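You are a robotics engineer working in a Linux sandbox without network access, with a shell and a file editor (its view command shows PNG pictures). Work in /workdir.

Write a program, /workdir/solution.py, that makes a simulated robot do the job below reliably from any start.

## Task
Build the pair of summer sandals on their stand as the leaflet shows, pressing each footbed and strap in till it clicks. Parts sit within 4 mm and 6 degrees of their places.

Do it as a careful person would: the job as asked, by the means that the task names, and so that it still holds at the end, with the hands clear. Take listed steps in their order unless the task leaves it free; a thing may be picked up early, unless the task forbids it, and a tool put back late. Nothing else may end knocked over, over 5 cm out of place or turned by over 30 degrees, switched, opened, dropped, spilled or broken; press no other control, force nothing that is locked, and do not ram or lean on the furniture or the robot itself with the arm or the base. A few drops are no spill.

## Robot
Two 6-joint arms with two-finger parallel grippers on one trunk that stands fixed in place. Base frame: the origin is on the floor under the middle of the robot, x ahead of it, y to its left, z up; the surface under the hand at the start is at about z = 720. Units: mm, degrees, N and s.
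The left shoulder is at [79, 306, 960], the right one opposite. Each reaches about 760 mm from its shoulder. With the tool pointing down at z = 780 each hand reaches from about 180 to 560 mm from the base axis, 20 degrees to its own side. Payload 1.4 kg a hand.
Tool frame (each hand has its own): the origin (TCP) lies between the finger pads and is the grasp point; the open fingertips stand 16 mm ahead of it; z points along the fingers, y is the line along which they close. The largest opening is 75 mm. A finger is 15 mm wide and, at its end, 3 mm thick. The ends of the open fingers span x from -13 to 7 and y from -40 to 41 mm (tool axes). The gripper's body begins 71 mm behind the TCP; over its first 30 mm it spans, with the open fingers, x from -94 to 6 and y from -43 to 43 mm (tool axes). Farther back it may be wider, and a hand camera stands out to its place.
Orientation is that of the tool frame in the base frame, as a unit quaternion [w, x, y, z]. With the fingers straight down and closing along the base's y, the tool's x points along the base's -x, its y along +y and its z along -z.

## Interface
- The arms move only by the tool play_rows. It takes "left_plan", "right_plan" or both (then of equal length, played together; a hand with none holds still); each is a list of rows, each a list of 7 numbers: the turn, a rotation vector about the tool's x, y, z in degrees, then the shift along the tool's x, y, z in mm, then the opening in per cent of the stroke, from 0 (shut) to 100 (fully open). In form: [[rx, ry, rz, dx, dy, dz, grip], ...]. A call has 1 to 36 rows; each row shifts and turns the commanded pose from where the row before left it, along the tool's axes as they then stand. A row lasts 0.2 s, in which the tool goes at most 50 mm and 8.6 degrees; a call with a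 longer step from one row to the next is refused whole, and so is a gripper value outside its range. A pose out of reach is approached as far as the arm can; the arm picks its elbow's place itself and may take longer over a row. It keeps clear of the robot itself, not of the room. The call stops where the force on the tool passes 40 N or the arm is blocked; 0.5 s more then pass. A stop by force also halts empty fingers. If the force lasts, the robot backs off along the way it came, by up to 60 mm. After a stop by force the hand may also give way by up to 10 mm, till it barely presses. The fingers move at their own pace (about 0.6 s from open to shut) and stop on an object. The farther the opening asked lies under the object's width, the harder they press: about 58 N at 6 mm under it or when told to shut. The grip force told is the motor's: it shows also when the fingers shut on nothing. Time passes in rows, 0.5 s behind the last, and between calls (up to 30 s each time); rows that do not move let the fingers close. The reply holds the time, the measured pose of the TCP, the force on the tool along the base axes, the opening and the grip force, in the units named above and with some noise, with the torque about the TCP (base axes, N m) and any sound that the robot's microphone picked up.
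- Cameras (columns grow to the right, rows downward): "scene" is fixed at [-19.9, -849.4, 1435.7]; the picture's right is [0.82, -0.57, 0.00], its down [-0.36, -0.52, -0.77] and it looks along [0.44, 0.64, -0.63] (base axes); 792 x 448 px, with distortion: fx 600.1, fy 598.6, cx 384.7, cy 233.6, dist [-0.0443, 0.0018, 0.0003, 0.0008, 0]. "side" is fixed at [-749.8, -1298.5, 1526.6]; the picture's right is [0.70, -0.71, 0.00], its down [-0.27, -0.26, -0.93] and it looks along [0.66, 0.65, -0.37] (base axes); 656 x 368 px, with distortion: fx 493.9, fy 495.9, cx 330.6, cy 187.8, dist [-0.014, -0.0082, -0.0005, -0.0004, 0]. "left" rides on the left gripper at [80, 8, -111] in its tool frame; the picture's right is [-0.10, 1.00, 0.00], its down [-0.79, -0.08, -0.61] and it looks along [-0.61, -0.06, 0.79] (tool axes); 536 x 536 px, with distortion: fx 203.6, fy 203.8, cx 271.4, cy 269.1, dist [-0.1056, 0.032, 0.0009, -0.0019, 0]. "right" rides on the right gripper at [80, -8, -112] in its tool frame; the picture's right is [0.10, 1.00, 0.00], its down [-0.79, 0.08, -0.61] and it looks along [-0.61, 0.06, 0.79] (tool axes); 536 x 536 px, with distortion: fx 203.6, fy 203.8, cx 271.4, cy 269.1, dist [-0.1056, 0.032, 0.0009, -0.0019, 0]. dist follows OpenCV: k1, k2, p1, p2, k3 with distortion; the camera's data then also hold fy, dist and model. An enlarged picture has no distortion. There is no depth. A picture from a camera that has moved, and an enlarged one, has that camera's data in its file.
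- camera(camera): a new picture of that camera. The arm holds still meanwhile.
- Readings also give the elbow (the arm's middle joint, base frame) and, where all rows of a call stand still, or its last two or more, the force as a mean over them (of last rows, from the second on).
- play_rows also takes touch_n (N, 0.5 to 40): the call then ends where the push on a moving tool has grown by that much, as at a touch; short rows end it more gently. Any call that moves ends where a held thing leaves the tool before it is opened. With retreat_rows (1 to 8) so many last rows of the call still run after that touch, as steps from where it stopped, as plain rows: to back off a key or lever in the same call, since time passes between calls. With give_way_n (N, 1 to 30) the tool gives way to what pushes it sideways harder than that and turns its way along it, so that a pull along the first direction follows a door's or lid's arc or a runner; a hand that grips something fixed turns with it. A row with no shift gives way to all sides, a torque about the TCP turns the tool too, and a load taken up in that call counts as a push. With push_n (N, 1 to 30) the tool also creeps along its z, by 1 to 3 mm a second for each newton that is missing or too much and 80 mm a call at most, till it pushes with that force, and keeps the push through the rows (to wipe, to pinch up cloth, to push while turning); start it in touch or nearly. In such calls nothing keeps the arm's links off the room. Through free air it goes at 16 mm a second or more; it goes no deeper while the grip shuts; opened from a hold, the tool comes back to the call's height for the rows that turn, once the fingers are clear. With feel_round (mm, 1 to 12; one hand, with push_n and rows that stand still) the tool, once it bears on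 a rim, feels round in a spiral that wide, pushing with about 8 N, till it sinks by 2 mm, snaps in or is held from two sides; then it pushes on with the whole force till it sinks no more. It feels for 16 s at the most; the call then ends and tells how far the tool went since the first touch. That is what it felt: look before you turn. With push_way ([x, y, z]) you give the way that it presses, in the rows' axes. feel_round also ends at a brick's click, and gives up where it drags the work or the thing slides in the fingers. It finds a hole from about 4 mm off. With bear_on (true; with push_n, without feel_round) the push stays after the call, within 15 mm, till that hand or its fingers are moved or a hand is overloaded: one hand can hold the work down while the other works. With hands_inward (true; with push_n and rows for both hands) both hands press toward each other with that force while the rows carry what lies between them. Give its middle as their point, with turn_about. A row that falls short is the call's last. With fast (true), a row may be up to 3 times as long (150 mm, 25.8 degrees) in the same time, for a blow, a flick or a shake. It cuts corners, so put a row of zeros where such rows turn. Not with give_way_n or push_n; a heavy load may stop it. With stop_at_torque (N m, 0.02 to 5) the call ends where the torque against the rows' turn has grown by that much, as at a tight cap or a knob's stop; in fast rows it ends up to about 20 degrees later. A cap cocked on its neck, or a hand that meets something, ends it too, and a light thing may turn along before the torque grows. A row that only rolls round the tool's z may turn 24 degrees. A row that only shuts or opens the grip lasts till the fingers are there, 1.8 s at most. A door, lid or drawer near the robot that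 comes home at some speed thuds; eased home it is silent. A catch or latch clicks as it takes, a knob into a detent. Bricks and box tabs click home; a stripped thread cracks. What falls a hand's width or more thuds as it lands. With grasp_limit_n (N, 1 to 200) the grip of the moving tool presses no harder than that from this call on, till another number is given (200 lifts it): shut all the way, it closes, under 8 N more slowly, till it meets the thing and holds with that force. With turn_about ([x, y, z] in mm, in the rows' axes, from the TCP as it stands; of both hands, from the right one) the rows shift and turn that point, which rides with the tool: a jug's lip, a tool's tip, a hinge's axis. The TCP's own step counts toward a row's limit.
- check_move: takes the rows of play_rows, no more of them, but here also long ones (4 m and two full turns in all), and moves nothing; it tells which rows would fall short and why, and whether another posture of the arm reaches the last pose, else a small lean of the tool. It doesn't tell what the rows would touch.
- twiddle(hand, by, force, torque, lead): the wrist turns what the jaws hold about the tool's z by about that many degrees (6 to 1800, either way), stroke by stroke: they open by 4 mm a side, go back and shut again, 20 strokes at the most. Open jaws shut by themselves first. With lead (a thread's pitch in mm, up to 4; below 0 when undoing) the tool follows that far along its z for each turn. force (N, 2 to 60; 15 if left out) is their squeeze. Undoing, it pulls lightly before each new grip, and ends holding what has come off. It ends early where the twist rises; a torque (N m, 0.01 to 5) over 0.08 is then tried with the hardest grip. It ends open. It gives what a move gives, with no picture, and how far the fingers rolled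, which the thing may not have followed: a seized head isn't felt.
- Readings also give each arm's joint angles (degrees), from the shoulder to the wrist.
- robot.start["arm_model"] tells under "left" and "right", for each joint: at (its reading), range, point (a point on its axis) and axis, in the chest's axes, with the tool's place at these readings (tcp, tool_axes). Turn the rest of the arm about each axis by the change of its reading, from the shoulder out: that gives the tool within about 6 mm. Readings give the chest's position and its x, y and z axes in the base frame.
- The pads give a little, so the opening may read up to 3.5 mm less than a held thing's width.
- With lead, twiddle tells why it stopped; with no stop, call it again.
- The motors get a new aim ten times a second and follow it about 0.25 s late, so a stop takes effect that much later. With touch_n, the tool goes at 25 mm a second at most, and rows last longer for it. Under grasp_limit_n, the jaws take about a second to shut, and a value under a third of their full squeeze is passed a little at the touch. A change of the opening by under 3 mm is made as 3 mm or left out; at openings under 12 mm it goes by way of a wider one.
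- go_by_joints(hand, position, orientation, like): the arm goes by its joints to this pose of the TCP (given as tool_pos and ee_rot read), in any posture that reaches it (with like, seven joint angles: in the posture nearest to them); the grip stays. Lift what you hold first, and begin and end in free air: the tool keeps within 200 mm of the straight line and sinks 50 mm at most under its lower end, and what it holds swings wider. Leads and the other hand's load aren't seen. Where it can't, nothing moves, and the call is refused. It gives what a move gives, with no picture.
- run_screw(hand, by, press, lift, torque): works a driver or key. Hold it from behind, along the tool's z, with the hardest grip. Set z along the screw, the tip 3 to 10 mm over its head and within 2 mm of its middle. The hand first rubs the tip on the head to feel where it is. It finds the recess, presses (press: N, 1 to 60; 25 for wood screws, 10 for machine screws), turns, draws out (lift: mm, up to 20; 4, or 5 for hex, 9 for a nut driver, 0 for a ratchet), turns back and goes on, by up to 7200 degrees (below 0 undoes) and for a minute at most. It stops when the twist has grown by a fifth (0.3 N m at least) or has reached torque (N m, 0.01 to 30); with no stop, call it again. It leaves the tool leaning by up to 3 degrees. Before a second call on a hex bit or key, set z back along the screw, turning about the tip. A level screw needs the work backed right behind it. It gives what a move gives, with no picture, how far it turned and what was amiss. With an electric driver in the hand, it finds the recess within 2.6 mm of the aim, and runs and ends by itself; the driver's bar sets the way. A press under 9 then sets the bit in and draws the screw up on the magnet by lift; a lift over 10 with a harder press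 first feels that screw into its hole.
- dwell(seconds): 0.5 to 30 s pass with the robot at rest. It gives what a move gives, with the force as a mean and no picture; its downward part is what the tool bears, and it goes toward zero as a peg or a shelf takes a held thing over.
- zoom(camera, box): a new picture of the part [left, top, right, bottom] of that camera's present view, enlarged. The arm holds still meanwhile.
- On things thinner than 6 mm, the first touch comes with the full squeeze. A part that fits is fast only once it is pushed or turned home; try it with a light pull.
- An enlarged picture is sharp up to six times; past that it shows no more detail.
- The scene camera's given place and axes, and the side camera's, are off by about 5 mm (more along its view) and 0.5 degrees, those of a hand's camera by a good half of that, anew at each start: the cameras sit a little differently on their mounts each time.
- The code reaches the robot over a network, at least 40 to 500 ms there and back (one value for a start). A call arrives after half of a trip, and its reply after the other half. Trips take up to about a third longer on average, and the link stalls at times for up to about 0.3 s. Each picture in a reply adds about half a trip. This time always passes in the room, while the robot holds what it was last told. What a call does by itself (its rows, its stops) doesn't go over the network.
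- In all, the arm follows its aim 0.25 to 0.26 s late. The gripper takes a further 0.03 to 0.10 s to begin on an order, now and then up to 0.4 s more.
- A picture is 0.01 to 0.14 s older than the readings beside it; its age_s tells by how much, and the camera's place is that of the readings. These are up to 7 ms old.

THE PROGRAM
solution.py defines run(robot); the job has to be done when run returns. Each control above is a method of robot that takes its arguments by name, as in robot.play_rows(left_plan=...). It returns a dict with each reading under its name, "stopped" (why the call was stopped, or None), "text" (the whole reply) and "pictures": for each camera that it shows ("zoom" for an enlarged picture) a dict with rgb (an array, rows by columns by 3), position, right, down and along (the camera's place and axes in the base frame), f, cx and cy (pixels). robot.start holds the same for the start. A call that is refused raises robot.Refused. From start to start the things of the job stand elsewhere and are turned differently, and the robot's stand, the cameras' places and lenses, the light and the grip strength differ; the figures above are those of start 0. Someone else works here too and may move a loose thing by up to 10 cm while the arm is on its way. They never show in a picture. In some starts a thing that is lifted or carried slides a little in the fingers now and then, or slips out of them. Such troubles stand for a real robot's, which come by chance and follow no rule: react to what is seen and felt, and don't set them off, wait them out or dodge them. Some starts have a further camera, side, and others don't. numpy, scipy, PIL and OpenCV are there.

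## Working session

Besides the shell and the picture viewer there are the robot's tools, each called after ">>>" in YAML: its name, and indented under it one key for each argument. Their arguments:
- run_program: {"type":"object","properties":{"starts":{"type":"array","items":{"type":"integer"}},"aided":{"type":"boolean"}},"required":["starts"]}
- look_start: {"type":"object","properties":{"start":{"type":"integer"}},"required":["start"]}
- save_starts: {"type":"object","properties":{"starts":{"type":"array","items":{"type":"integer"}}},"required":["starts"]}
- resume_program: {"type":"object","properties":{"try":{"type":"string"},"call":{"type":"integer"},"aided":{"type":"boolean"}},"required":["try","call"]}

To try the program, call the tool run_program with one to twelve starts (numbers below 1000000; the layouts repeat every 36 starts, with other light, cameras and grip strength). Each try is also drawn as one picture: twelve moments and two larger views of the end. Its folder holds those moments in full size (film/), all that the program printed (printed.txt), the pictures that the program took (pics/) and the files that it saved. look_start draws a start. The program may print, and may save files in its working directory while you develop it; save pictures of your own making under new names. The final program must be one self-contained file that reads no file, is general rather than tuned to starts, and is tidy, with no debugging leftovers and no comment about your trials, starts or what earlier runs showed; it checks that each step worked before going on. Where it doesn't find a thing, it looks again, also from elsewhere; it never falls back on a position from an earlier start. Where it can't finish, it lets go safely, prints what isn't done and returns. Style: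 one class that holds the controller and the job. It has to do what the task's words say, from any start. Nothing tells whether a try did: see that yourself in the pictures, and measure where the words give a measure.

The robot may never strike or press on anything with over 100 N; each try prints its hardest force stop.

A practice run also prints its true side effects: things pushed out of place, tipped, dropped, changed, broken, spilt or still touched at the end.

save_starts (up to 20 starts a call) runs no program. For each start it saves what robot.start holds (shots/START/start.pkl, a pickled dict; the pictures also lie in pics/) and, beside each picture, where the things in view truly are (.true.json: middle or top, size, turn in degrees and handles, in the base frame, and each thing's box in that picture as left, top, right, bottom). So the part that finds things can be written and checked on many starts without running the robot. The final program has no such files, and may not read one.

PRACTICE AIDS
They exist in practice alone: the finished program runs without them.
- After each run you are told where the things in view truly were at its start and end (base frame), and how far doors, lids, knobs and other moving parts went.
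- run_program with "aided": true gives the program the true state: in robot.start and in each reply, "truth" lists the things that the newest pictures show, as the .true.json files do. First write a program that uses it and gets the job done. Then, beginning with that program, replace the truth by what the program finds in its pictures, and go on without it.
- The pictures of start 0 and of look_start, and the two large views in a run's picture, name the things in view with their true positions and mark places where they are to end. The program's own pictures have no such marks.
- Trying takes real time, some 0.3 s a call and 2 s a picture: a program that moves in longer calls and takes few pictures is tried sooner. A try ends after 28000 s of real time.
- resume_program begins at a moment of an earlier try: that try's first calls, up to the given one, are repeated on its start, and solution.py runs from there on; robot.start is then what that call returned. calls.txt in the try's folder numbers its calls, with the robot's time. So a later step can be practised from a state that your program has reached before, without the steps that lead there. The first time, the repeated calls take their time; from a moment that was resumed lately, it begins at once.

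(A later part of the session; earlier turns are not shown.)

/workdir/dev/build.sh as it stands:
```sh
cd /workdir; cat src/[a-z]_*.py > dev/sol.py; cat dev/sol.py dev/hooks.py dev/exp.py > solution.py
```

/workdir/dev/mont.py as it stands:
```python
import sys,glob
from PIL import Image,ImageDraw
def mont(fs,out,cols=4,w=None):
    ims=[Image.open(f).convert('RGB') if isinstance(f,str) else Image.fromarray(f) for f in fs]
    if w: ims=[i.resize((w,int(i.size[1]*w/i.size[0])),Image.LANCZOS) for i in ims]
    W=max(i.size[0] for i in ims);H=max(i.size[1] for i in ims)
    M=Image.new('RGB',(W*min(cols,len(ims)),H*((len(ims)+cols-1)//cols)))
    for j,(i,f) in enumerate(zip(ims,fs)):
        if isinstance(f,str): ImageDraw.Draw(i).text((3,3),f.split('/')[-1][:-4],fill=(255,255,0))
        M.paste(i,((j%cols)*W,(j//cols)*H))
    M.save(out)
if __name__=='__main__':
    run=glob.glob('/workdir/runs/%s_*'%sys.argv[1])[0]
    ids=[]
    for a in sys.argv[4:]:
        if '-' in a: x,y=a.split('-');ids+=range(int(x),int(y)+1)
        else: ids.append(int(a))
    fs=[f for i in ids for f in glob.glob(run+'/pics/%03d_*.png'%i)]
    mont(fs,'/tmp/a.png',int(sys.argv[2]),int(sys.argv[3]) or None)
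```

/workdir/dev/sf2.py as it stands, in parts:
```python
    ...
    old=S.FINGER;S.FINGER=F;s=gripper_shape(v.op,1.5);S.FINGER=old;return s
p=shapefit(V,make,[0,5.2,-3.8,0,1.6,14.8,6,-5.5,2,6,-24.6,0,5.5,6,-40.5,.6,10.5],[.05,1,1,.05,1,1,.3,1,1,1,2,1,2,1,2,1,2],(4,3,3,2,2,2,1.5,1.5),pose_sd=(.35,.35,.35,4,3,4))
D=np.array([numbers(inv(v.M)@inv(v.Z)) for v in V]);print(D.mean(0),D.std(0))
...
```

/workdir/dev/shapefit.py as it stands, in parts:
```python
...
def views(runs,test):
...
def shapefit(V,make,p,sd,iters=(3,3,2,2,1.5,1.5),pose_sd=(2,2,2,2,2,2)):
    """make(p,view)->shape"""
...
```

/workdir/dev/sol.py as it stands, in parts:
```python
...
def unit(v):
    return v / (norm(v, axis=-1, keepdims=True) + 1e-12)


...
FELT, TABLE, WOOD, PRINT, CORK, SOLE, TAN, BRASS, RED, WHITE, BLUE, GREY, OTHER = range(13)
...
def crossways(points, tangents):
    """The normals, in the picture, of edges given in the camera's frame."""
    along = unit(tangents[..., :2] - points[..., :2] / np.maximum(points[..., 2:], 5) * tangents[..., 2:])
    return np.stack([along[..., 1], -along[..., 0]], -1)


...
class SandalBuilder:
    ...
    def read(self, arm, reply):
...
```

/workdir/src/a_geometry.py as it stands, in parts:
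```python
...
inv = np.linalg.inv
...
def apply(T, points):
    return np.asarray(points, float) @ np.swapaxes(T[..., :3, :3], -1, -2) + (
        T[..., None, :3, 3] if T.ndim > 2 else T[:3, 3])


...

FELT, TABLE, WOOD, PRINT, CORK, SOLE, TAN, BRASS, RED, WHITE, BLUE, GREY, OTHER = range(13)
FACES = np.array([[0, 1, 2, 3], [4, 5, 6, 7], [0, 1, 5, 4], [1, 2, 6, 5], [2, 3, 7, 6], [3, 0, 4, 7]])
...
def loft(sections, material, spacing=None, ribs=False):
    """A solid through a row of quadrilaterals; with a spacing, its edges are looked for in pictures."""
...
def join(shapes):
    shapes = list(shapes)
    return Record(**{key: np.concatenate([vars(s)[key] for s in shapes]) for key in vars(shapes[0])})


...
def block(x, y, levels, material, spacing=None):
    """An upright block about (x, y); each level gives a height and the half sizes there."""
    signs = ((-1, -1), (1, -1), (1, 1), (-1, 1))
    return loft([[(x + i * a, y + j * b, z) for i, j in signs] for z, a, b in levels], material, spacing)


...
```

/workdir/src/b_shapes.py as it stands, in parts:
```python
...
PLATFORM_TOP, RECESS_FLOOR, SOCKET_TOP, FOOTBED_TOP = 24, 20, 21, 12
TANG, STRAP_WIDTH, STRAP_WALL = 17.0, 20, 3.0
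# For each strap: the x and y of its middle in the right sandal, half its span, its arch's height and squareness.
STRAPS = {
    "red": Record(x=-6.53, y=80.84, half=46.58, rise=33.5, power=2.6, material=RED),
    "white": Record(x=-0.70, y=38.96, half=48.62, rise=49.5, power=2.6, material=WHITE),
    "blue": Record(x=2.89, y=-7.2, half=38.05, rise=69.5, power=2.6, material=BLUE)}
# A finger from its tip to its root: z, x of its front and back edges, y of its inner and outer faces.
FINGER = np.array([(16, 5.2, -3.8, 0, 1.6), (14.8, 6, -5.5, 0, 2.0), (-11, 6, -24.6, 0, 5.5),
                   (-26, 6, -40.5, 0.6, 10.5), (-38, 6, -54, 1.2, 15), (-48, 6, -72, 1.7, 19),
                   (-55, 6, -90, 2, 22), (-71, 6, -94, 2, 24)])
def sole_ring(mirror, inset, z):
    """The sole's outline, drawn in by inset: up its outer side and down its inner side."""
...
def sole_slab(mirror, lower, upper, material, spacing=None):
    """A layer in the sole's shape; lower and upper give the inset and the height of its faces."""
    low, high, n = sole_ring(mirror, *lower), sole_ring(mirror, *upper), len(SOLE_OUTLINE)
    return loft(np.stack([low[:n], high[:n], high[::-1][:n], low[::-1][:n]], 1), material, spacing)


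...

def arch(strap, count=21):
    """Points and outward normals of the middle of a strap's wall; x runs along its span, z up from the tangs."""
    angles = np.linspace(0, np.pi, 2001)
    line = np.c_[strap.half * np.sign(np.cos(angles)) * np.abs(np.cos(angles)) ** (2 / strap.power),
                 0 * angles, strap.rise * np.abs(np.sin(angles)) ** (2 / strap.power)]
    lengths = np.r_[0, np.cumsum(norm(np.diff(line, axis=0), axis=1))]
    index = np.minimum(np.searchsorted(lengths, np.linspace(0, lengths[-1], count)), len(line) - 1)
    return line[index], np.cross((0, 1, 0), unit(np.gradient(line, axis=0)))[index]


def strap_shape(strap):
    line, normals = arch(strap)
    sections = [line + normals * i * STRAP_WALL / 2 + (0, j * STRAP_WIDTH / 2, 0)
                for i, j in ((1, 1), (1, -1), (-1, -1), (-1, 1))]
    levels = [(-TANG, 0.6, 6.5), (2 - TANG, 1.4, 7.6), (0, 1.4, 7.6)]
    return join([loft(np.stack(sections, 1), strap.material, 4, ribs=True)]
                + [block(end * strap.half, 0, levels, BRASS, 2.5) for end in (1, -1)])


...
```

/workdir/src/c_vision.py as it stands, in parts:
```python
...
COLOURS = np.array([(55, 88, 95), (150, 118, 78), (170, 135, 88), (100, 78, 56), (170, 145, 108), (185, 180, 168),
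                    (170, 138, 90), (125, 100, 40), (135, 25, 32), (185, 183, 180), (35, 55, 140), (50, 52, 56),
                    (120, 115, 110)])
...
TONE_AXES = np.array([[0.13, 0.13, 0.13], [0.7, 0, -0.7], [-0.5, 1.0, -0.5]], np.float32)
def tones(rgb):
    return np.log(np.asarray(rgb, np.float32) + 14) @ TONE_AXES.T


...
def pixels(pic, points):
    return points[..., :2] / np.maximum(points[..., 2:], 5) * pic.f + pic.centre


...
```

View /tmp/a.png

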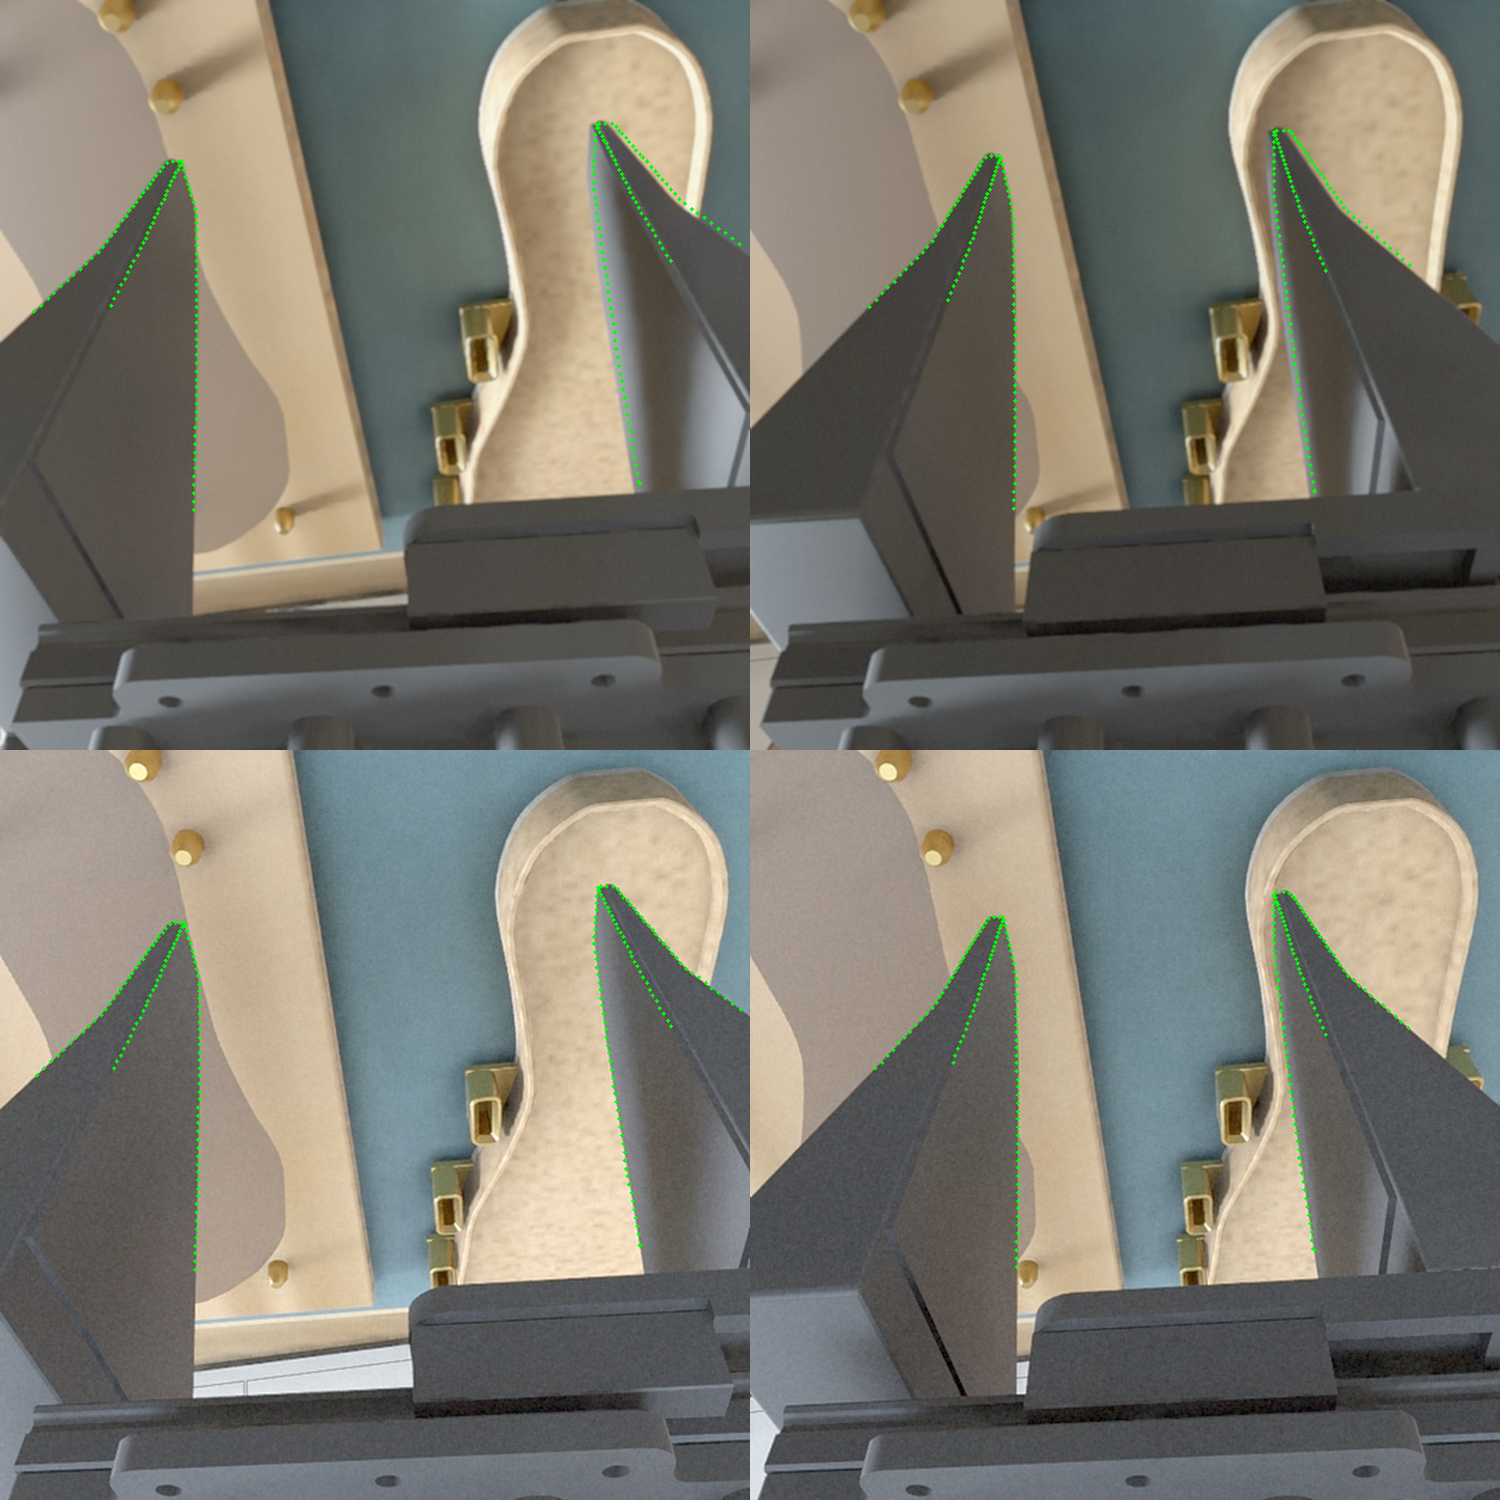

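```bash
cd /workdir; python3 - <<'EOF'
def sub(f,a,b):
    s=open(f).read(); assert s.count(a)==1,(f,a,s.count(a)); open(f,'w').write(s.replace(a,b))
sub('src/b_shapes.py','''[(16, 5.2, -3.8, 0, 1.6), (14.8, 6, -5.5, 0, 2.0), (-11, 6, -24.6, 0, 5.5),
                   (-26, 6, -40.5, 0.6, 10.5), (-38, 6, -54, 1.2, 15), (-48, 6, -72, 1.7, 19),''','''[(16, 6, -3.7, 0, 2.1), (15.2, 6, -6.5, 0, 3.0), (-11, 6.6, -28.2, 0.5, 7.1),
                   (-26, 6.8, -41.5, 1.5, 12.9), (-38, 6, -54, 1.5, 17), (-48, 6, -72, 1.7, 20),''')
sub('dev/sf2.py','[0,5.2,-3.8,0,1.6,14.8,6,-5.5,2,6,-24.6,0,5.5,6,-40.5,.6,10.5]','[0,6,-3.7,0,2.1,15.2,6,-6.5,3,6.6,-28.2,.5,7.1,6.8,-41.5,1.5,12.9]')
sub('dev/sf2.py','(4,3,3,2,2,2,1.5,1.5)','(2,2,1.5,1.5)')
sub('dev/sf2.py','[:10]','[:24:2]')
EOF
cat > dev/sub.py <<'EOF'
def sub(f,a,b):
    f='/workdir/'+f;s=open(f).read(); assert s.count(a)==1,(f,a,s.count(a)); open(f,'w').write(s.replace(a,b))
EOF
sh dev/build.sh; cd dev; python3 sf2.py; python3 ov.py 013 3 520 27 52 193 81 106 294
```

```text
24
q 0.905 [ -0.01   6.04  -3.6    0.     2.57  15.03   5.99  -6.72   3.03   6.51 -28.69   0.63   7.25   6.78 -41.76   1.6   13.1 ]
q 0.911 [ -0.     6.09  -3.62  -0.     2.52  14.85   6.    -6.9    3.08   6.51 -28.87   0.68   7.3    6.77 -41.86   1.64  13.18]
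q 0.914 [ -0.     6.12  -3.58  -0.     2.49  14.81   6.    -6.97   3.1    6.51 -28.93   0.7    7.31   6.75 -41.94   1.65  13.23]
q 0.918 [ -0.     6.14  -3.57  -0.     2.48  14.79   6.    -7.     3.1    6.5  -28.96   0.71   7.32   6.74 -41.97   1.66  13.25]
sd      [0.05 0.3  0.88 0.05 0.39 0.64 0.25 0.57 0.15 0.34 0.66 0.13 0.21 0.37 0.77 0.16 0.35]
[-0.   -0.01  0.08 -0.99 -0.53 -0.17] [0.05 0.05 0.1  1.65 1.99 2.82]
_start0 left 75 [-0.09  0.03  0.14  0.13  3.08 -2.82] 0.92
_start0 right 75 [-0.04  0.01  0.16 -4.11  2.    4.04] 0.9
start12 left 75 [-0.08  0.04  0.19 -2.57  0.12  3.02] 0.96
start12 right 75 [ 0.05 -0.01  0.15 -1.67 -4.11 -4.04] 0.94
start13 left 75 [-0.05 -0.03  0.06 -0.27  1.02 -1.08] 0.93
start13 right 75 [-0.02  0.    0.21 -2.04 -1.76 -0.1 ] 0.91
_start2 left 75 [-0.02 -0.01 -0.09  2.05 -1.47  0.81] 0.96
_start2 right 75 [ 0.08 -0.05  0.   -0.26 -1.23  3.23] 0.93
_start3 left 75 [-0.11 -0.06 -0.1   0.77  0.07 -0.17] 0.96
_start3 right 75 [-0.01 -0.09  0.18  0.31 -3.61 -3.18] 0.93
_start9 left 75 [-0.06  0.01  0.19 -1.85  0.36  1.35] 0.96
_start9 right 75 [-0.04  0.02  0.03 -2.29 -1.1  -5.18] 0.93Traceback (most recent call last):
  File "/workdir/dev/ov.py", line 20, in <module>
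    e=[e for e in L if e['call']==c][-1];im=((image(d,e)/255.)**.75*255).astype(np.uint8)
      ~~~~~~~~~~~~~~~~~~~~~~~~~~~~~~^^^^
IndexError: list index out of range
```

```bash
cd /workdir; grep -E "fit.*(platform|footbed)" runs/013*/printed.txt | awk '{printf "%s %s%s %s %s| ", $1,$3,$4,$5,$6}'
```

```text
[28] r:rightplatform q=0.56 n=182| [35] r:rightplatform q=0.57 n=79| [37] r:rightplatform q=0.54 n=65| [43] r:rightplatform q=0.54 n=64| [45] r:rightplatform q=0.54 n=65| [51] r:rightplatform q=0.51 n=149| [54] l:leftplatform q=0.62 n=175| [62] l:leftplatform q=0.58 n=69| [64] l:leftplatform q=0.60 n=58| [69] l:leftplatform q=0.56 n=57| [71] l:leftplatform q=0.54 n=57| [77] l:leftplatform q=0.54 n=155| [81] r:leftfootbed q=0.73 n=61| [90] r:leftfootbed q=0.85 n=41| [92] r:leftfootbed q=0.69 n=19| [94] r:leftplatform q=0.64 n=45| [97] r:leftfootbed q=0.84 n=20| [100] r:leftfootbed q=0.77 n=23| [106] r:leftfootbed q=0.81 n=27| [117] r:leftfootbed q=0.82 n=29| [121] l:rightfootbed q=0.85 n=63| [129] l:rightfootbed q=0.89 n=37| [132] l:rightfootbed q=0.81 n=21| [134] l:rightplatform q=0.69 n=65| [142] l:rightfootbed q=0.84 n=21| [149] l:rightfootbed q=0.54 n=20| [154] l:rightfootbed q=0.93 n=27| [167] l:rightfootbed q=0.80 n=40| [189] l:leftplatform q=0.69 n=95| [193] r:leftplatform q=0.66 n=71| [247] r:rightplatform q=0.65 n=44| [291] l:leftplatform q=0.62 n=87| [294] r:leftplatform q=0.56 n=85| [348] r:rightplatform q=0.52 n=76| [352] l:rightplatform q=0.66 n=82| [404] l:leftplatform q=0.69 n=83| [407] r:leftplatform q=0.68 n=79| 
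```

```bash
cd /workdir/dev; python3 ov.py 013 3 600 28 28r 54r 193 121 117
```

```text
(no output)
```

View /tmp/a.png

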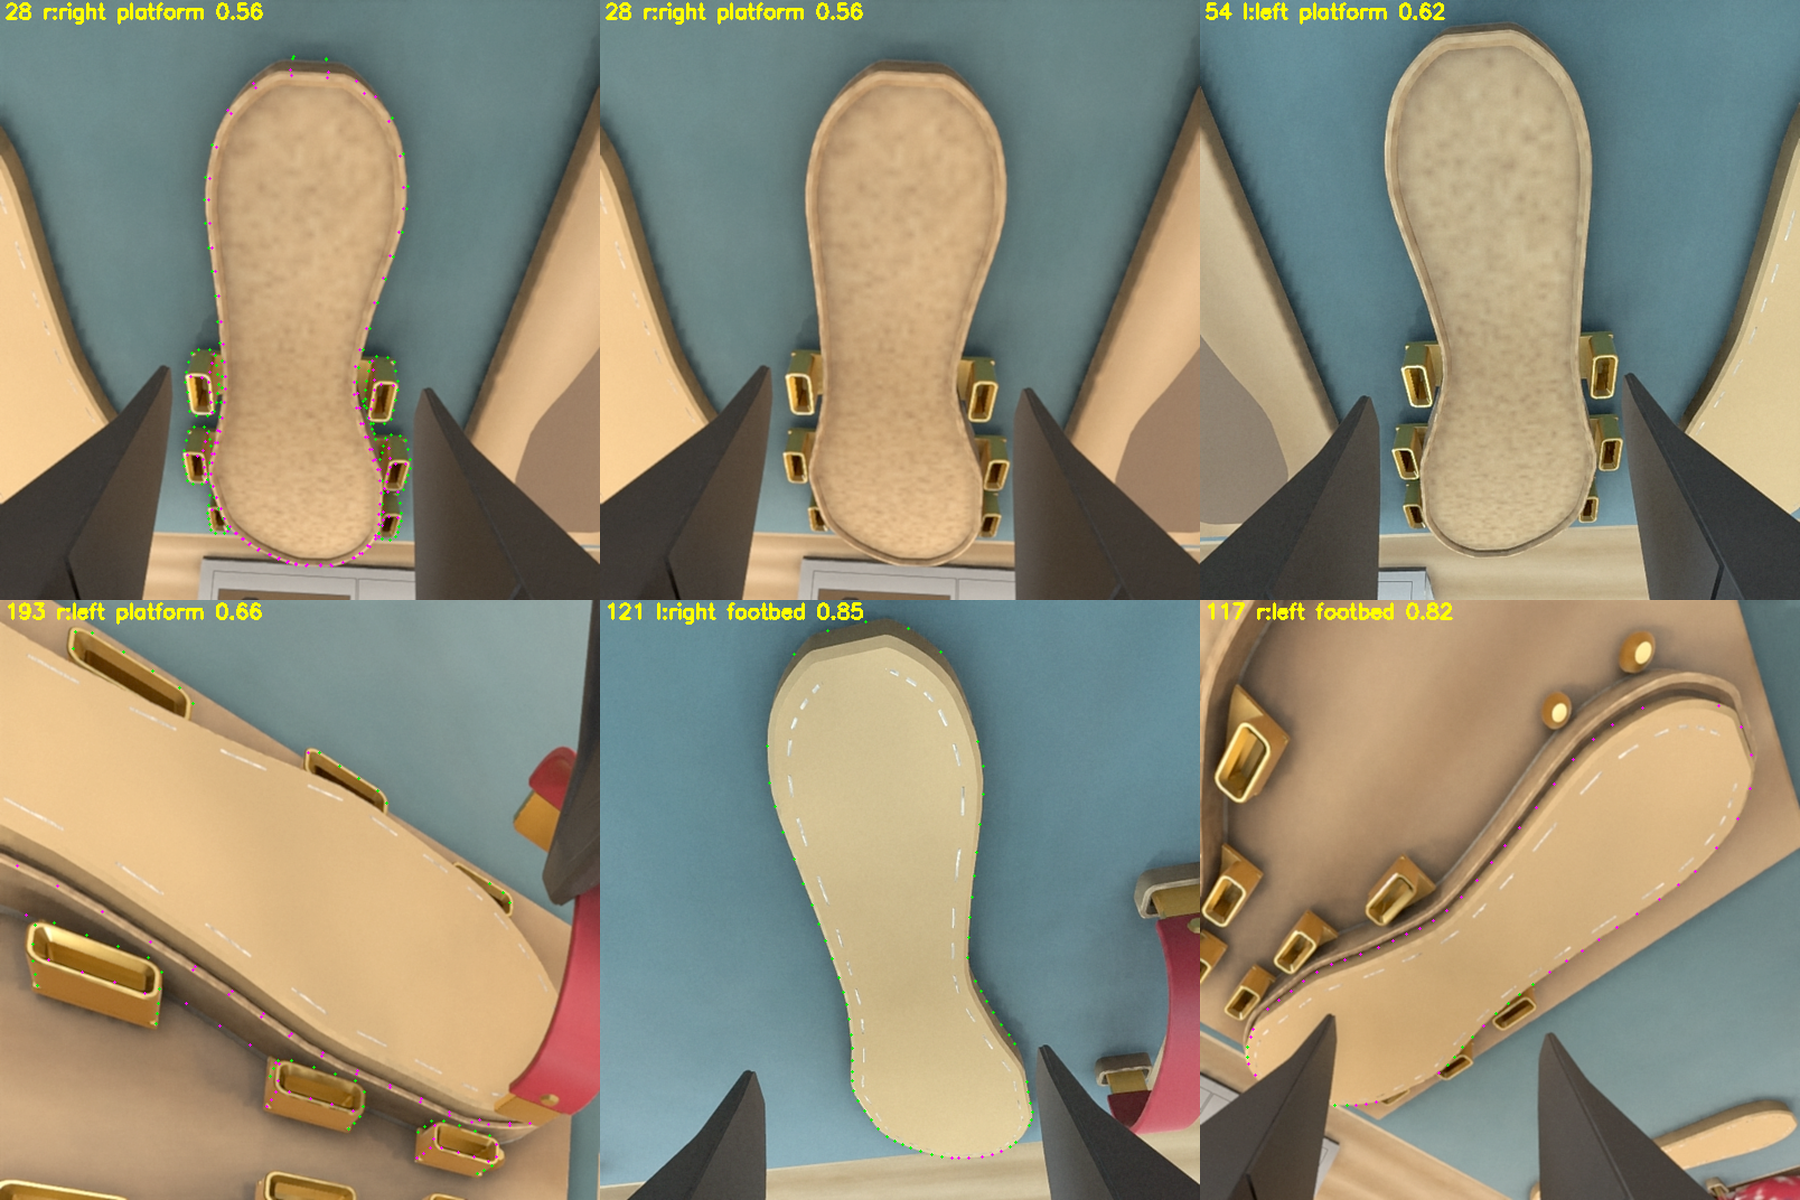

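```bash
cd /workdir/dev; python3 - <<'EOF'
from sub import sub
f='src/b_shapes.py'
sub(f,'''(15.2, 6, -6.5, 0, 3.0), (-11, 6.6, -28.2, 0.5, 7.1),
                   (-26, 6.8, -41.5, 1.5, 12.9)''','''(14.8, 6, -7, 0, 3.1), (-11, 6.5, -29, 0.7, 7.3),
                   (-26, 6.7, -42, 1.6, 13.2)''')
sub(f,'(16, 6, -3.7, 0, 2.1)','(16, 6, -3.7, 0, 2.5)')
sub(f,'17.0, 20, 3.0','17.0, 19.9, 2.6')
sub(f,"its arch's height and squareness","and its arch's height")
sub(f,'rise=33.5, power=2.6','rise=33.5');sub(f,'rise=49.5, power=2.6','rise=50.3');sub(f,'rise=69.5, power=2.6','rise=71.0')
sub(f,'np.abs(np.cos(angles)) ** (2 / strap.power)','np.abs(np.cos(angles)) ** 0.8')
sub(f,'np.abs(np.sin(angles)) ** (2 / strap.power)','np.abs(np.sin(angles)) ** 0.8')
sub(f,'levels = [(-TANG, 0.6, 6.5), (2 - TANG, 1.4, 7.6), (0, 1.4, 7.6)]','levels = [(-TANG, 0.7, 6.8), (1.2 - TANG, 1.35, 7.4), (0, 1.35, 7.4)]')
sub(f,'line, normals = arch(strap)\n','line, normals = arch(strap, 25)\n')
sub(f,'def arch(strap, count=21)','def arch(strap, count)')
sub('src/a_geometry.py','BRASS, RED, WHITE, BLUE, GREY, OTHER = range(13)','BRASS, SHINE, RED, WHITE, BLUE, GREY, OTHER = range(14)')
sub('src/c_vision.py','(125, 100, 40), (135','(125, 100, 40), (255, 235, 150), (135')
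EOF
sh build.sh
cat > sf3.py <<'EOF'
from shapefit import *
import cv2
from mont import mont
runs=sys.argv[1:]
V=views(runs,lambda e:'platform' in e['name'] and e['q']>.4);print(len(V))
for v in V:
    v.key=-1 if 'left' in v.e['name'] else 1
    m=v.around.materials;m[m>=8]+=1
def make(p,v):
    mirror=v.key
    top,rin,stop,sb,a,b,ma,mb,ins,sole=p[:10];ds=p[10:].reshape(3,3)
    rim = np.stack([sole_ring(mirror, *corner) for corner in ((ins, RECESS_FLOOR), (ins, top), (rin, top), (3.3, RECESS_FLOOR))], 1)
    rim = loft(np.concatenate([rim, rim[:1]]), CORK, 6)
    on_top = rim.points[:, 2] > top - 0.1
    rim.points, rim.tangents = rim.points[on_top], rim.tangents[on_top]
    shapes = [sole_slab(mirror, (ins, 0), (ins, sole), SOLE, 6), sole_slab(mirror, (ins, sole), (ins, RECESS_FLOOR), CORK), rim]
    for strap,d in zip(STRAPS.values(),ds):
        for end in (1,-1):
            x,y=mirror*(strap.x+d[0])+end*(strap.half+d[1]),strap.y+d[2]
            shapes += [block(x,y, [(sb, a, b), (stop-.4, a, b)],BRASS)]
            for z0,z1,aa,bb,m in((stop-.4,stop,a,b,SHINE),(stop-.4,stop+.02,ma,mb,BRASS)):
                s=block(x,y,[(z0,aa,bb),(z1,aa,bb)],m,3.5);k=(s.points[:,2]>stop-.1)&((np.abs(s.points[:,0]-x)<1.9)|(np.abs(s.points[:,1]-y)<8))
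                s.points,s.tangents=s.points[k],s.tangents[k];shapes.append(s)
    return join(shapes)
p=shapefit(V,make,[24,1.1,21,2,4.7,10.5,3.65,9.5,0,3.8]+[0]*9,[.5,.5,1,1,.5,.5,.5,.5,.5,.5]+[.5]*9,(3,3,2,2,1.5,1.5),pose_sd=(1,1,1,1.5,1.5,1.5))
ims=[]
for v in [V[i] for i in (0,5,16,18,20,22)]:
    im=((v.pic.tones@inv(TONE_AXES.T)));im=np.clip(((np.exp(im)-14).clip(0)/255)**.75*255,0,255).astype(np.uint8).copy();im=cv2.resize(im,None,fx=2,fy=2)
    for u,s in zip(pixels(v.pic,apply(v.Z,v.ed.points)),v.ed.signed): cv2.circle(im,tuple(np.round(2*u+.5).astype(int).tolist()),1,(0,255,0) if s else (255,0,255),-1)
    ims.append(im)
print([round(v.q,2) for v in V])
mont(ims[2:],'/tmp/a.png',2,900)
EOF
python3 sf3.py 013
```

```text
23
q 0.465 [24.01  1.13 20.59  2.    4.75 10.61  3.64  9.57 -0.07  4.02 -0.06  0.14  0.29 -0.06  0.14  0.06 -0.03  0.1   0.03]
q 0.548 [24.    1.2  20.34  2.    4.82 10.73  3.66  9.62 -0.12  4.21 -0.08  0.22  0.38 -0.08  0.21  0.05 -0.02  0.13  0.04]
q 0.635 [23.98  1.29 20.28  2.    4.89 10.81  3.69  9.64 -0.15  4.4  -0.06  0.21  0.35 -0.08  0.2   0.01 -0.01  0.13 -0.01]
q 0.664 [23.94  1.35 20.22  2.    4.93 10.89  3.7   9.65 -0.18  4.57 -0.04  0.22  0.35 -0.07  0.18  0.    0.    0.13 -0.05]
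q 0.699 [23.95  1.39 20.21  2.    4.95 10.92  3.72  9.65 -0.19  4.66 -0.03  0.22  0.34 -0.07  0.17 -0.    0.01  0.14 -0.07]
q 0.709 [23.95  1.42 20.21  2.    4.97 10.95  3.72  9.65 -0.2   4.71 -0.02  0.23  0.34 -0.07  0.17  0.    0.01  0.15 -0.09]
sd      [0.24 0.07 0.25 1.   0.04 0.1  0.04 0.06 0.07 0.26 0.1  0.1  0.2  0.07 0.08 0.18 0.06 0.08 0.16]
[np.float64(0.73), np.float64(0.66), np.float64(0.58), np.float64(0.66), np.float64(0.61), np.float64(0.54), np.float64(0.83), np.float64(0.66), np.float64(0.65), np.float64(0.68), np.float64(0.69), np.float64(0.85), np.float64(0.8), np.float64(0.73), np.float64(0.78), np.float64(0.84), np.float64(0.55), np.float64(0.85), np.float64(0.68), np.float64(0.64), np.float64(0.78), np.float64(0.86), np.float64(0.65)]
```

View /tmp/a.png

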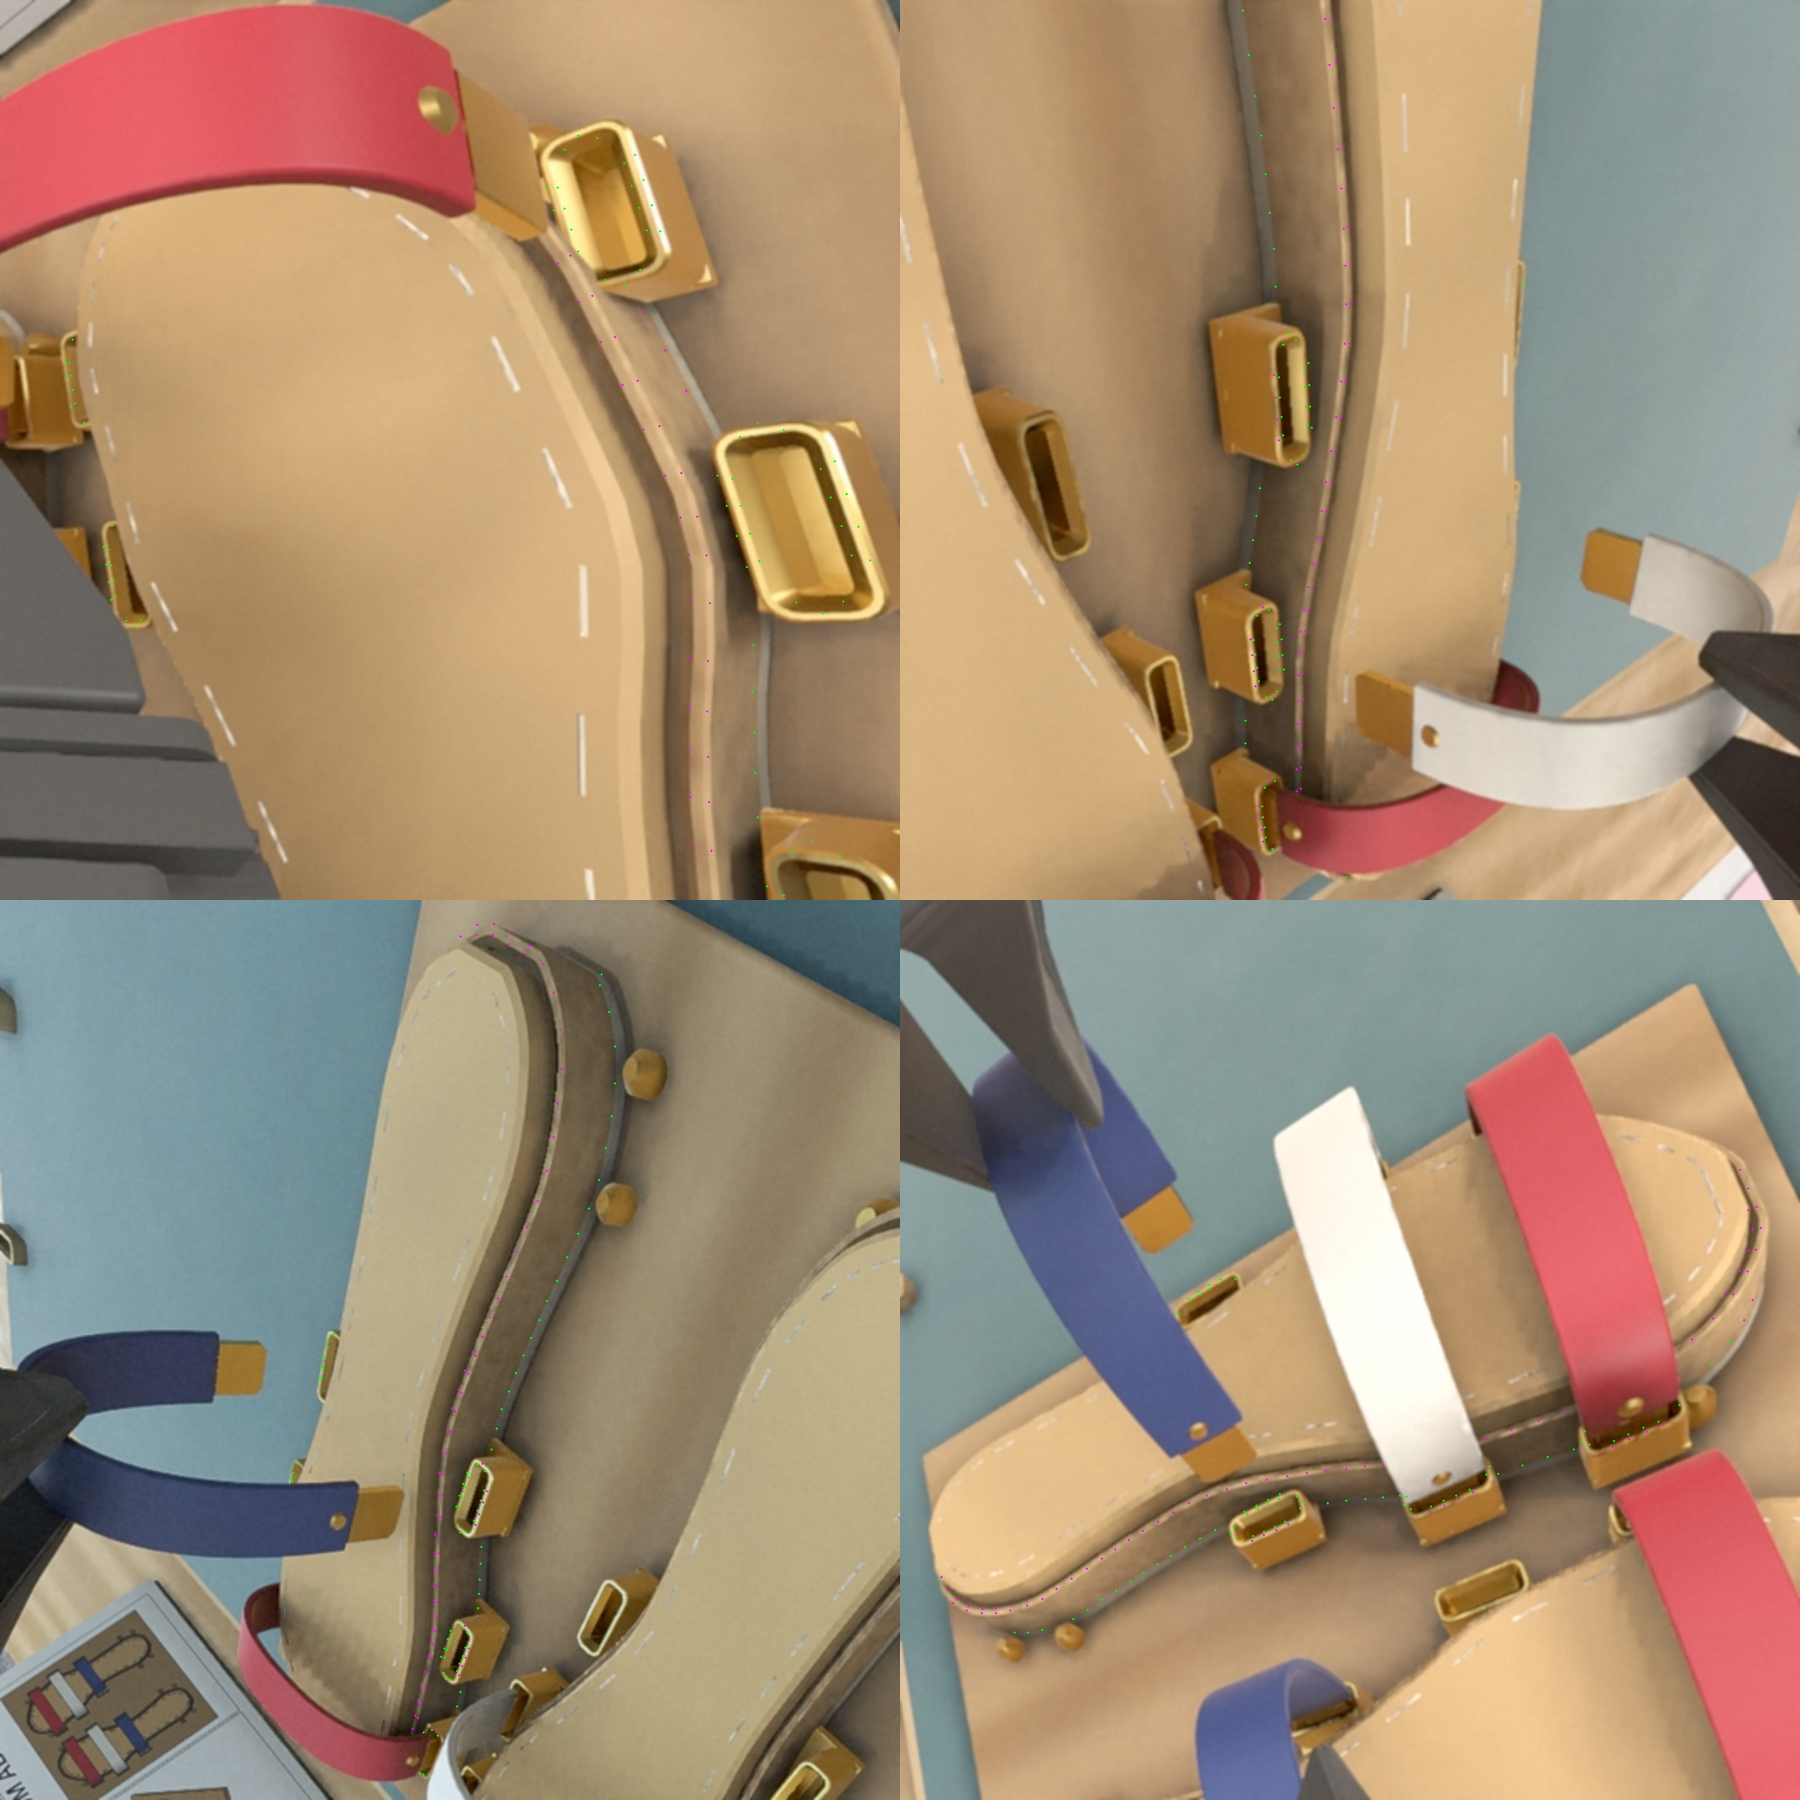

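```bash
cd /workdir/dev; cat > sf4.py <<'EOF'
from shapefit import *
V=views(sys.argv[1:],lambda e:'footbed' in e['name'] and e['q']>.6);print(len(V))
for v in V:
    v.key=-1 if 'left' in v.e['name'] else 1
    m=v.around.materials;m[m>=8]+=1
def make(p,v):
    mirror=v.key;inset,bw,bh,tw,th,top=p
    return join([sole_slab(mirror, (inset + bw, 0), (inset, bh), TAN, 5),sole_slab(mirror, (inset, bh), (inset, top-th), TAN),sole_slab(mirror, (inset, top-th), (inset + tw, top), TAN, 5)])
p=shapefit(V,make,[4.2,1.3,1.3,1.5,1.5,12],[1,1,1,1,1,.1],(3,3,2,2,1.5,1.5),pose_sd=(1,1,1,1.5,1.5,1))
R=[]
for v in V:
    k=(v.clear>.5)&(np.abs(v.miss)<4);P=v.ed.points[k]*(v.key,1,1)
    pts=apply(v.Z,v.ed.points[k]);n=crossways(pts,v.ed.tangents[k]@v.Z[:3,:3].T)
    out=unit(np.cross(v.ed.tangents[k],(0,0,1)));out*=np.sign((out[:,:2]*(v.ed.points[k][:,:2]-np.c_[0*P[:,0]-8*v.key*(P[:,1]>30),P[:,1].clip(-90,85)])).sum(1))[:,None]
    s=((pixels(v.pic,apply(v.Z,v.ed.points[k]+out))-pixels(v.pic,pts))*n).sum(1)
    noise=np.hypot(.5,.2*v.pic.f/pts[:,2]);ok=np.abs(s)>1
    R.append(np.c_[P,-v.miss[k]*noise/s][ok])
R=np.concatenate(R)
for side in(1,-1): print([ (y,round(float(np.median(R[m,3])),1)) for y in range(-110,115,10) for m in [(np.abs(R[:,1]-y)<5)&((R[:,0]+10*(y>60))*side>0)] if m.sum()>3])
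EOF
python3 sf4.py 013
```

```text
13
q 0.790 [ 4.03  1.3   1.19  1.76  1.79 11.98]
q 0.811 [ 3.96  1.3   1.17  1.88  1.94 11.98]
q 0.843 [ 3.98  1.3   1.26  1.87  1.93 11.98]
q 0.841 [ 3.98  1.3   1.32  1.86  1.93 11.98]
q 0.841 [ 4.01  1.3   1.36  1.81  1.87 11.99]
q 0.836 [ 4.02  1.3   1.39  1.79  1.84 11.99]
sd      [0.1  1.   0.48 0.41 0.37 0.1 ]
[(-110, -0.0), (-100, 0.0), (-90, -0.0), (-80, -0.1), (-70, -0.0), (-60, -0.0), (-50, -0.0), (-40, 0.1), (-30, 0.1), (-20, 0.0), (-10, 0.0), (0, -0.0), (10, -0.1), (20, 0.1), (30, 0.1), (40, -0.1), (50, 0.0), (60, 0.0), (70, -0.0), (80, 0.1), (90, 0.1), (100, -0.1)]
[(-110, 0.0), (-100, -0.0), (-90, -0.3), (-80, -0.2), (-70, 0.0), (-60, -0.0), (-50, -0.1), (-40, 0.1), (-30, 0.0), (-20, 0.1), (-10, 0.1), (0, 0.1), (10, -0.0), (20, 0.1), (30, 0.1), (40, -0.1), (50, 0.0), (60, 0.2), (70, 0.2), (80, -0.1), (90, 0.1), (100, 0.1), (110, 0.1)]
```

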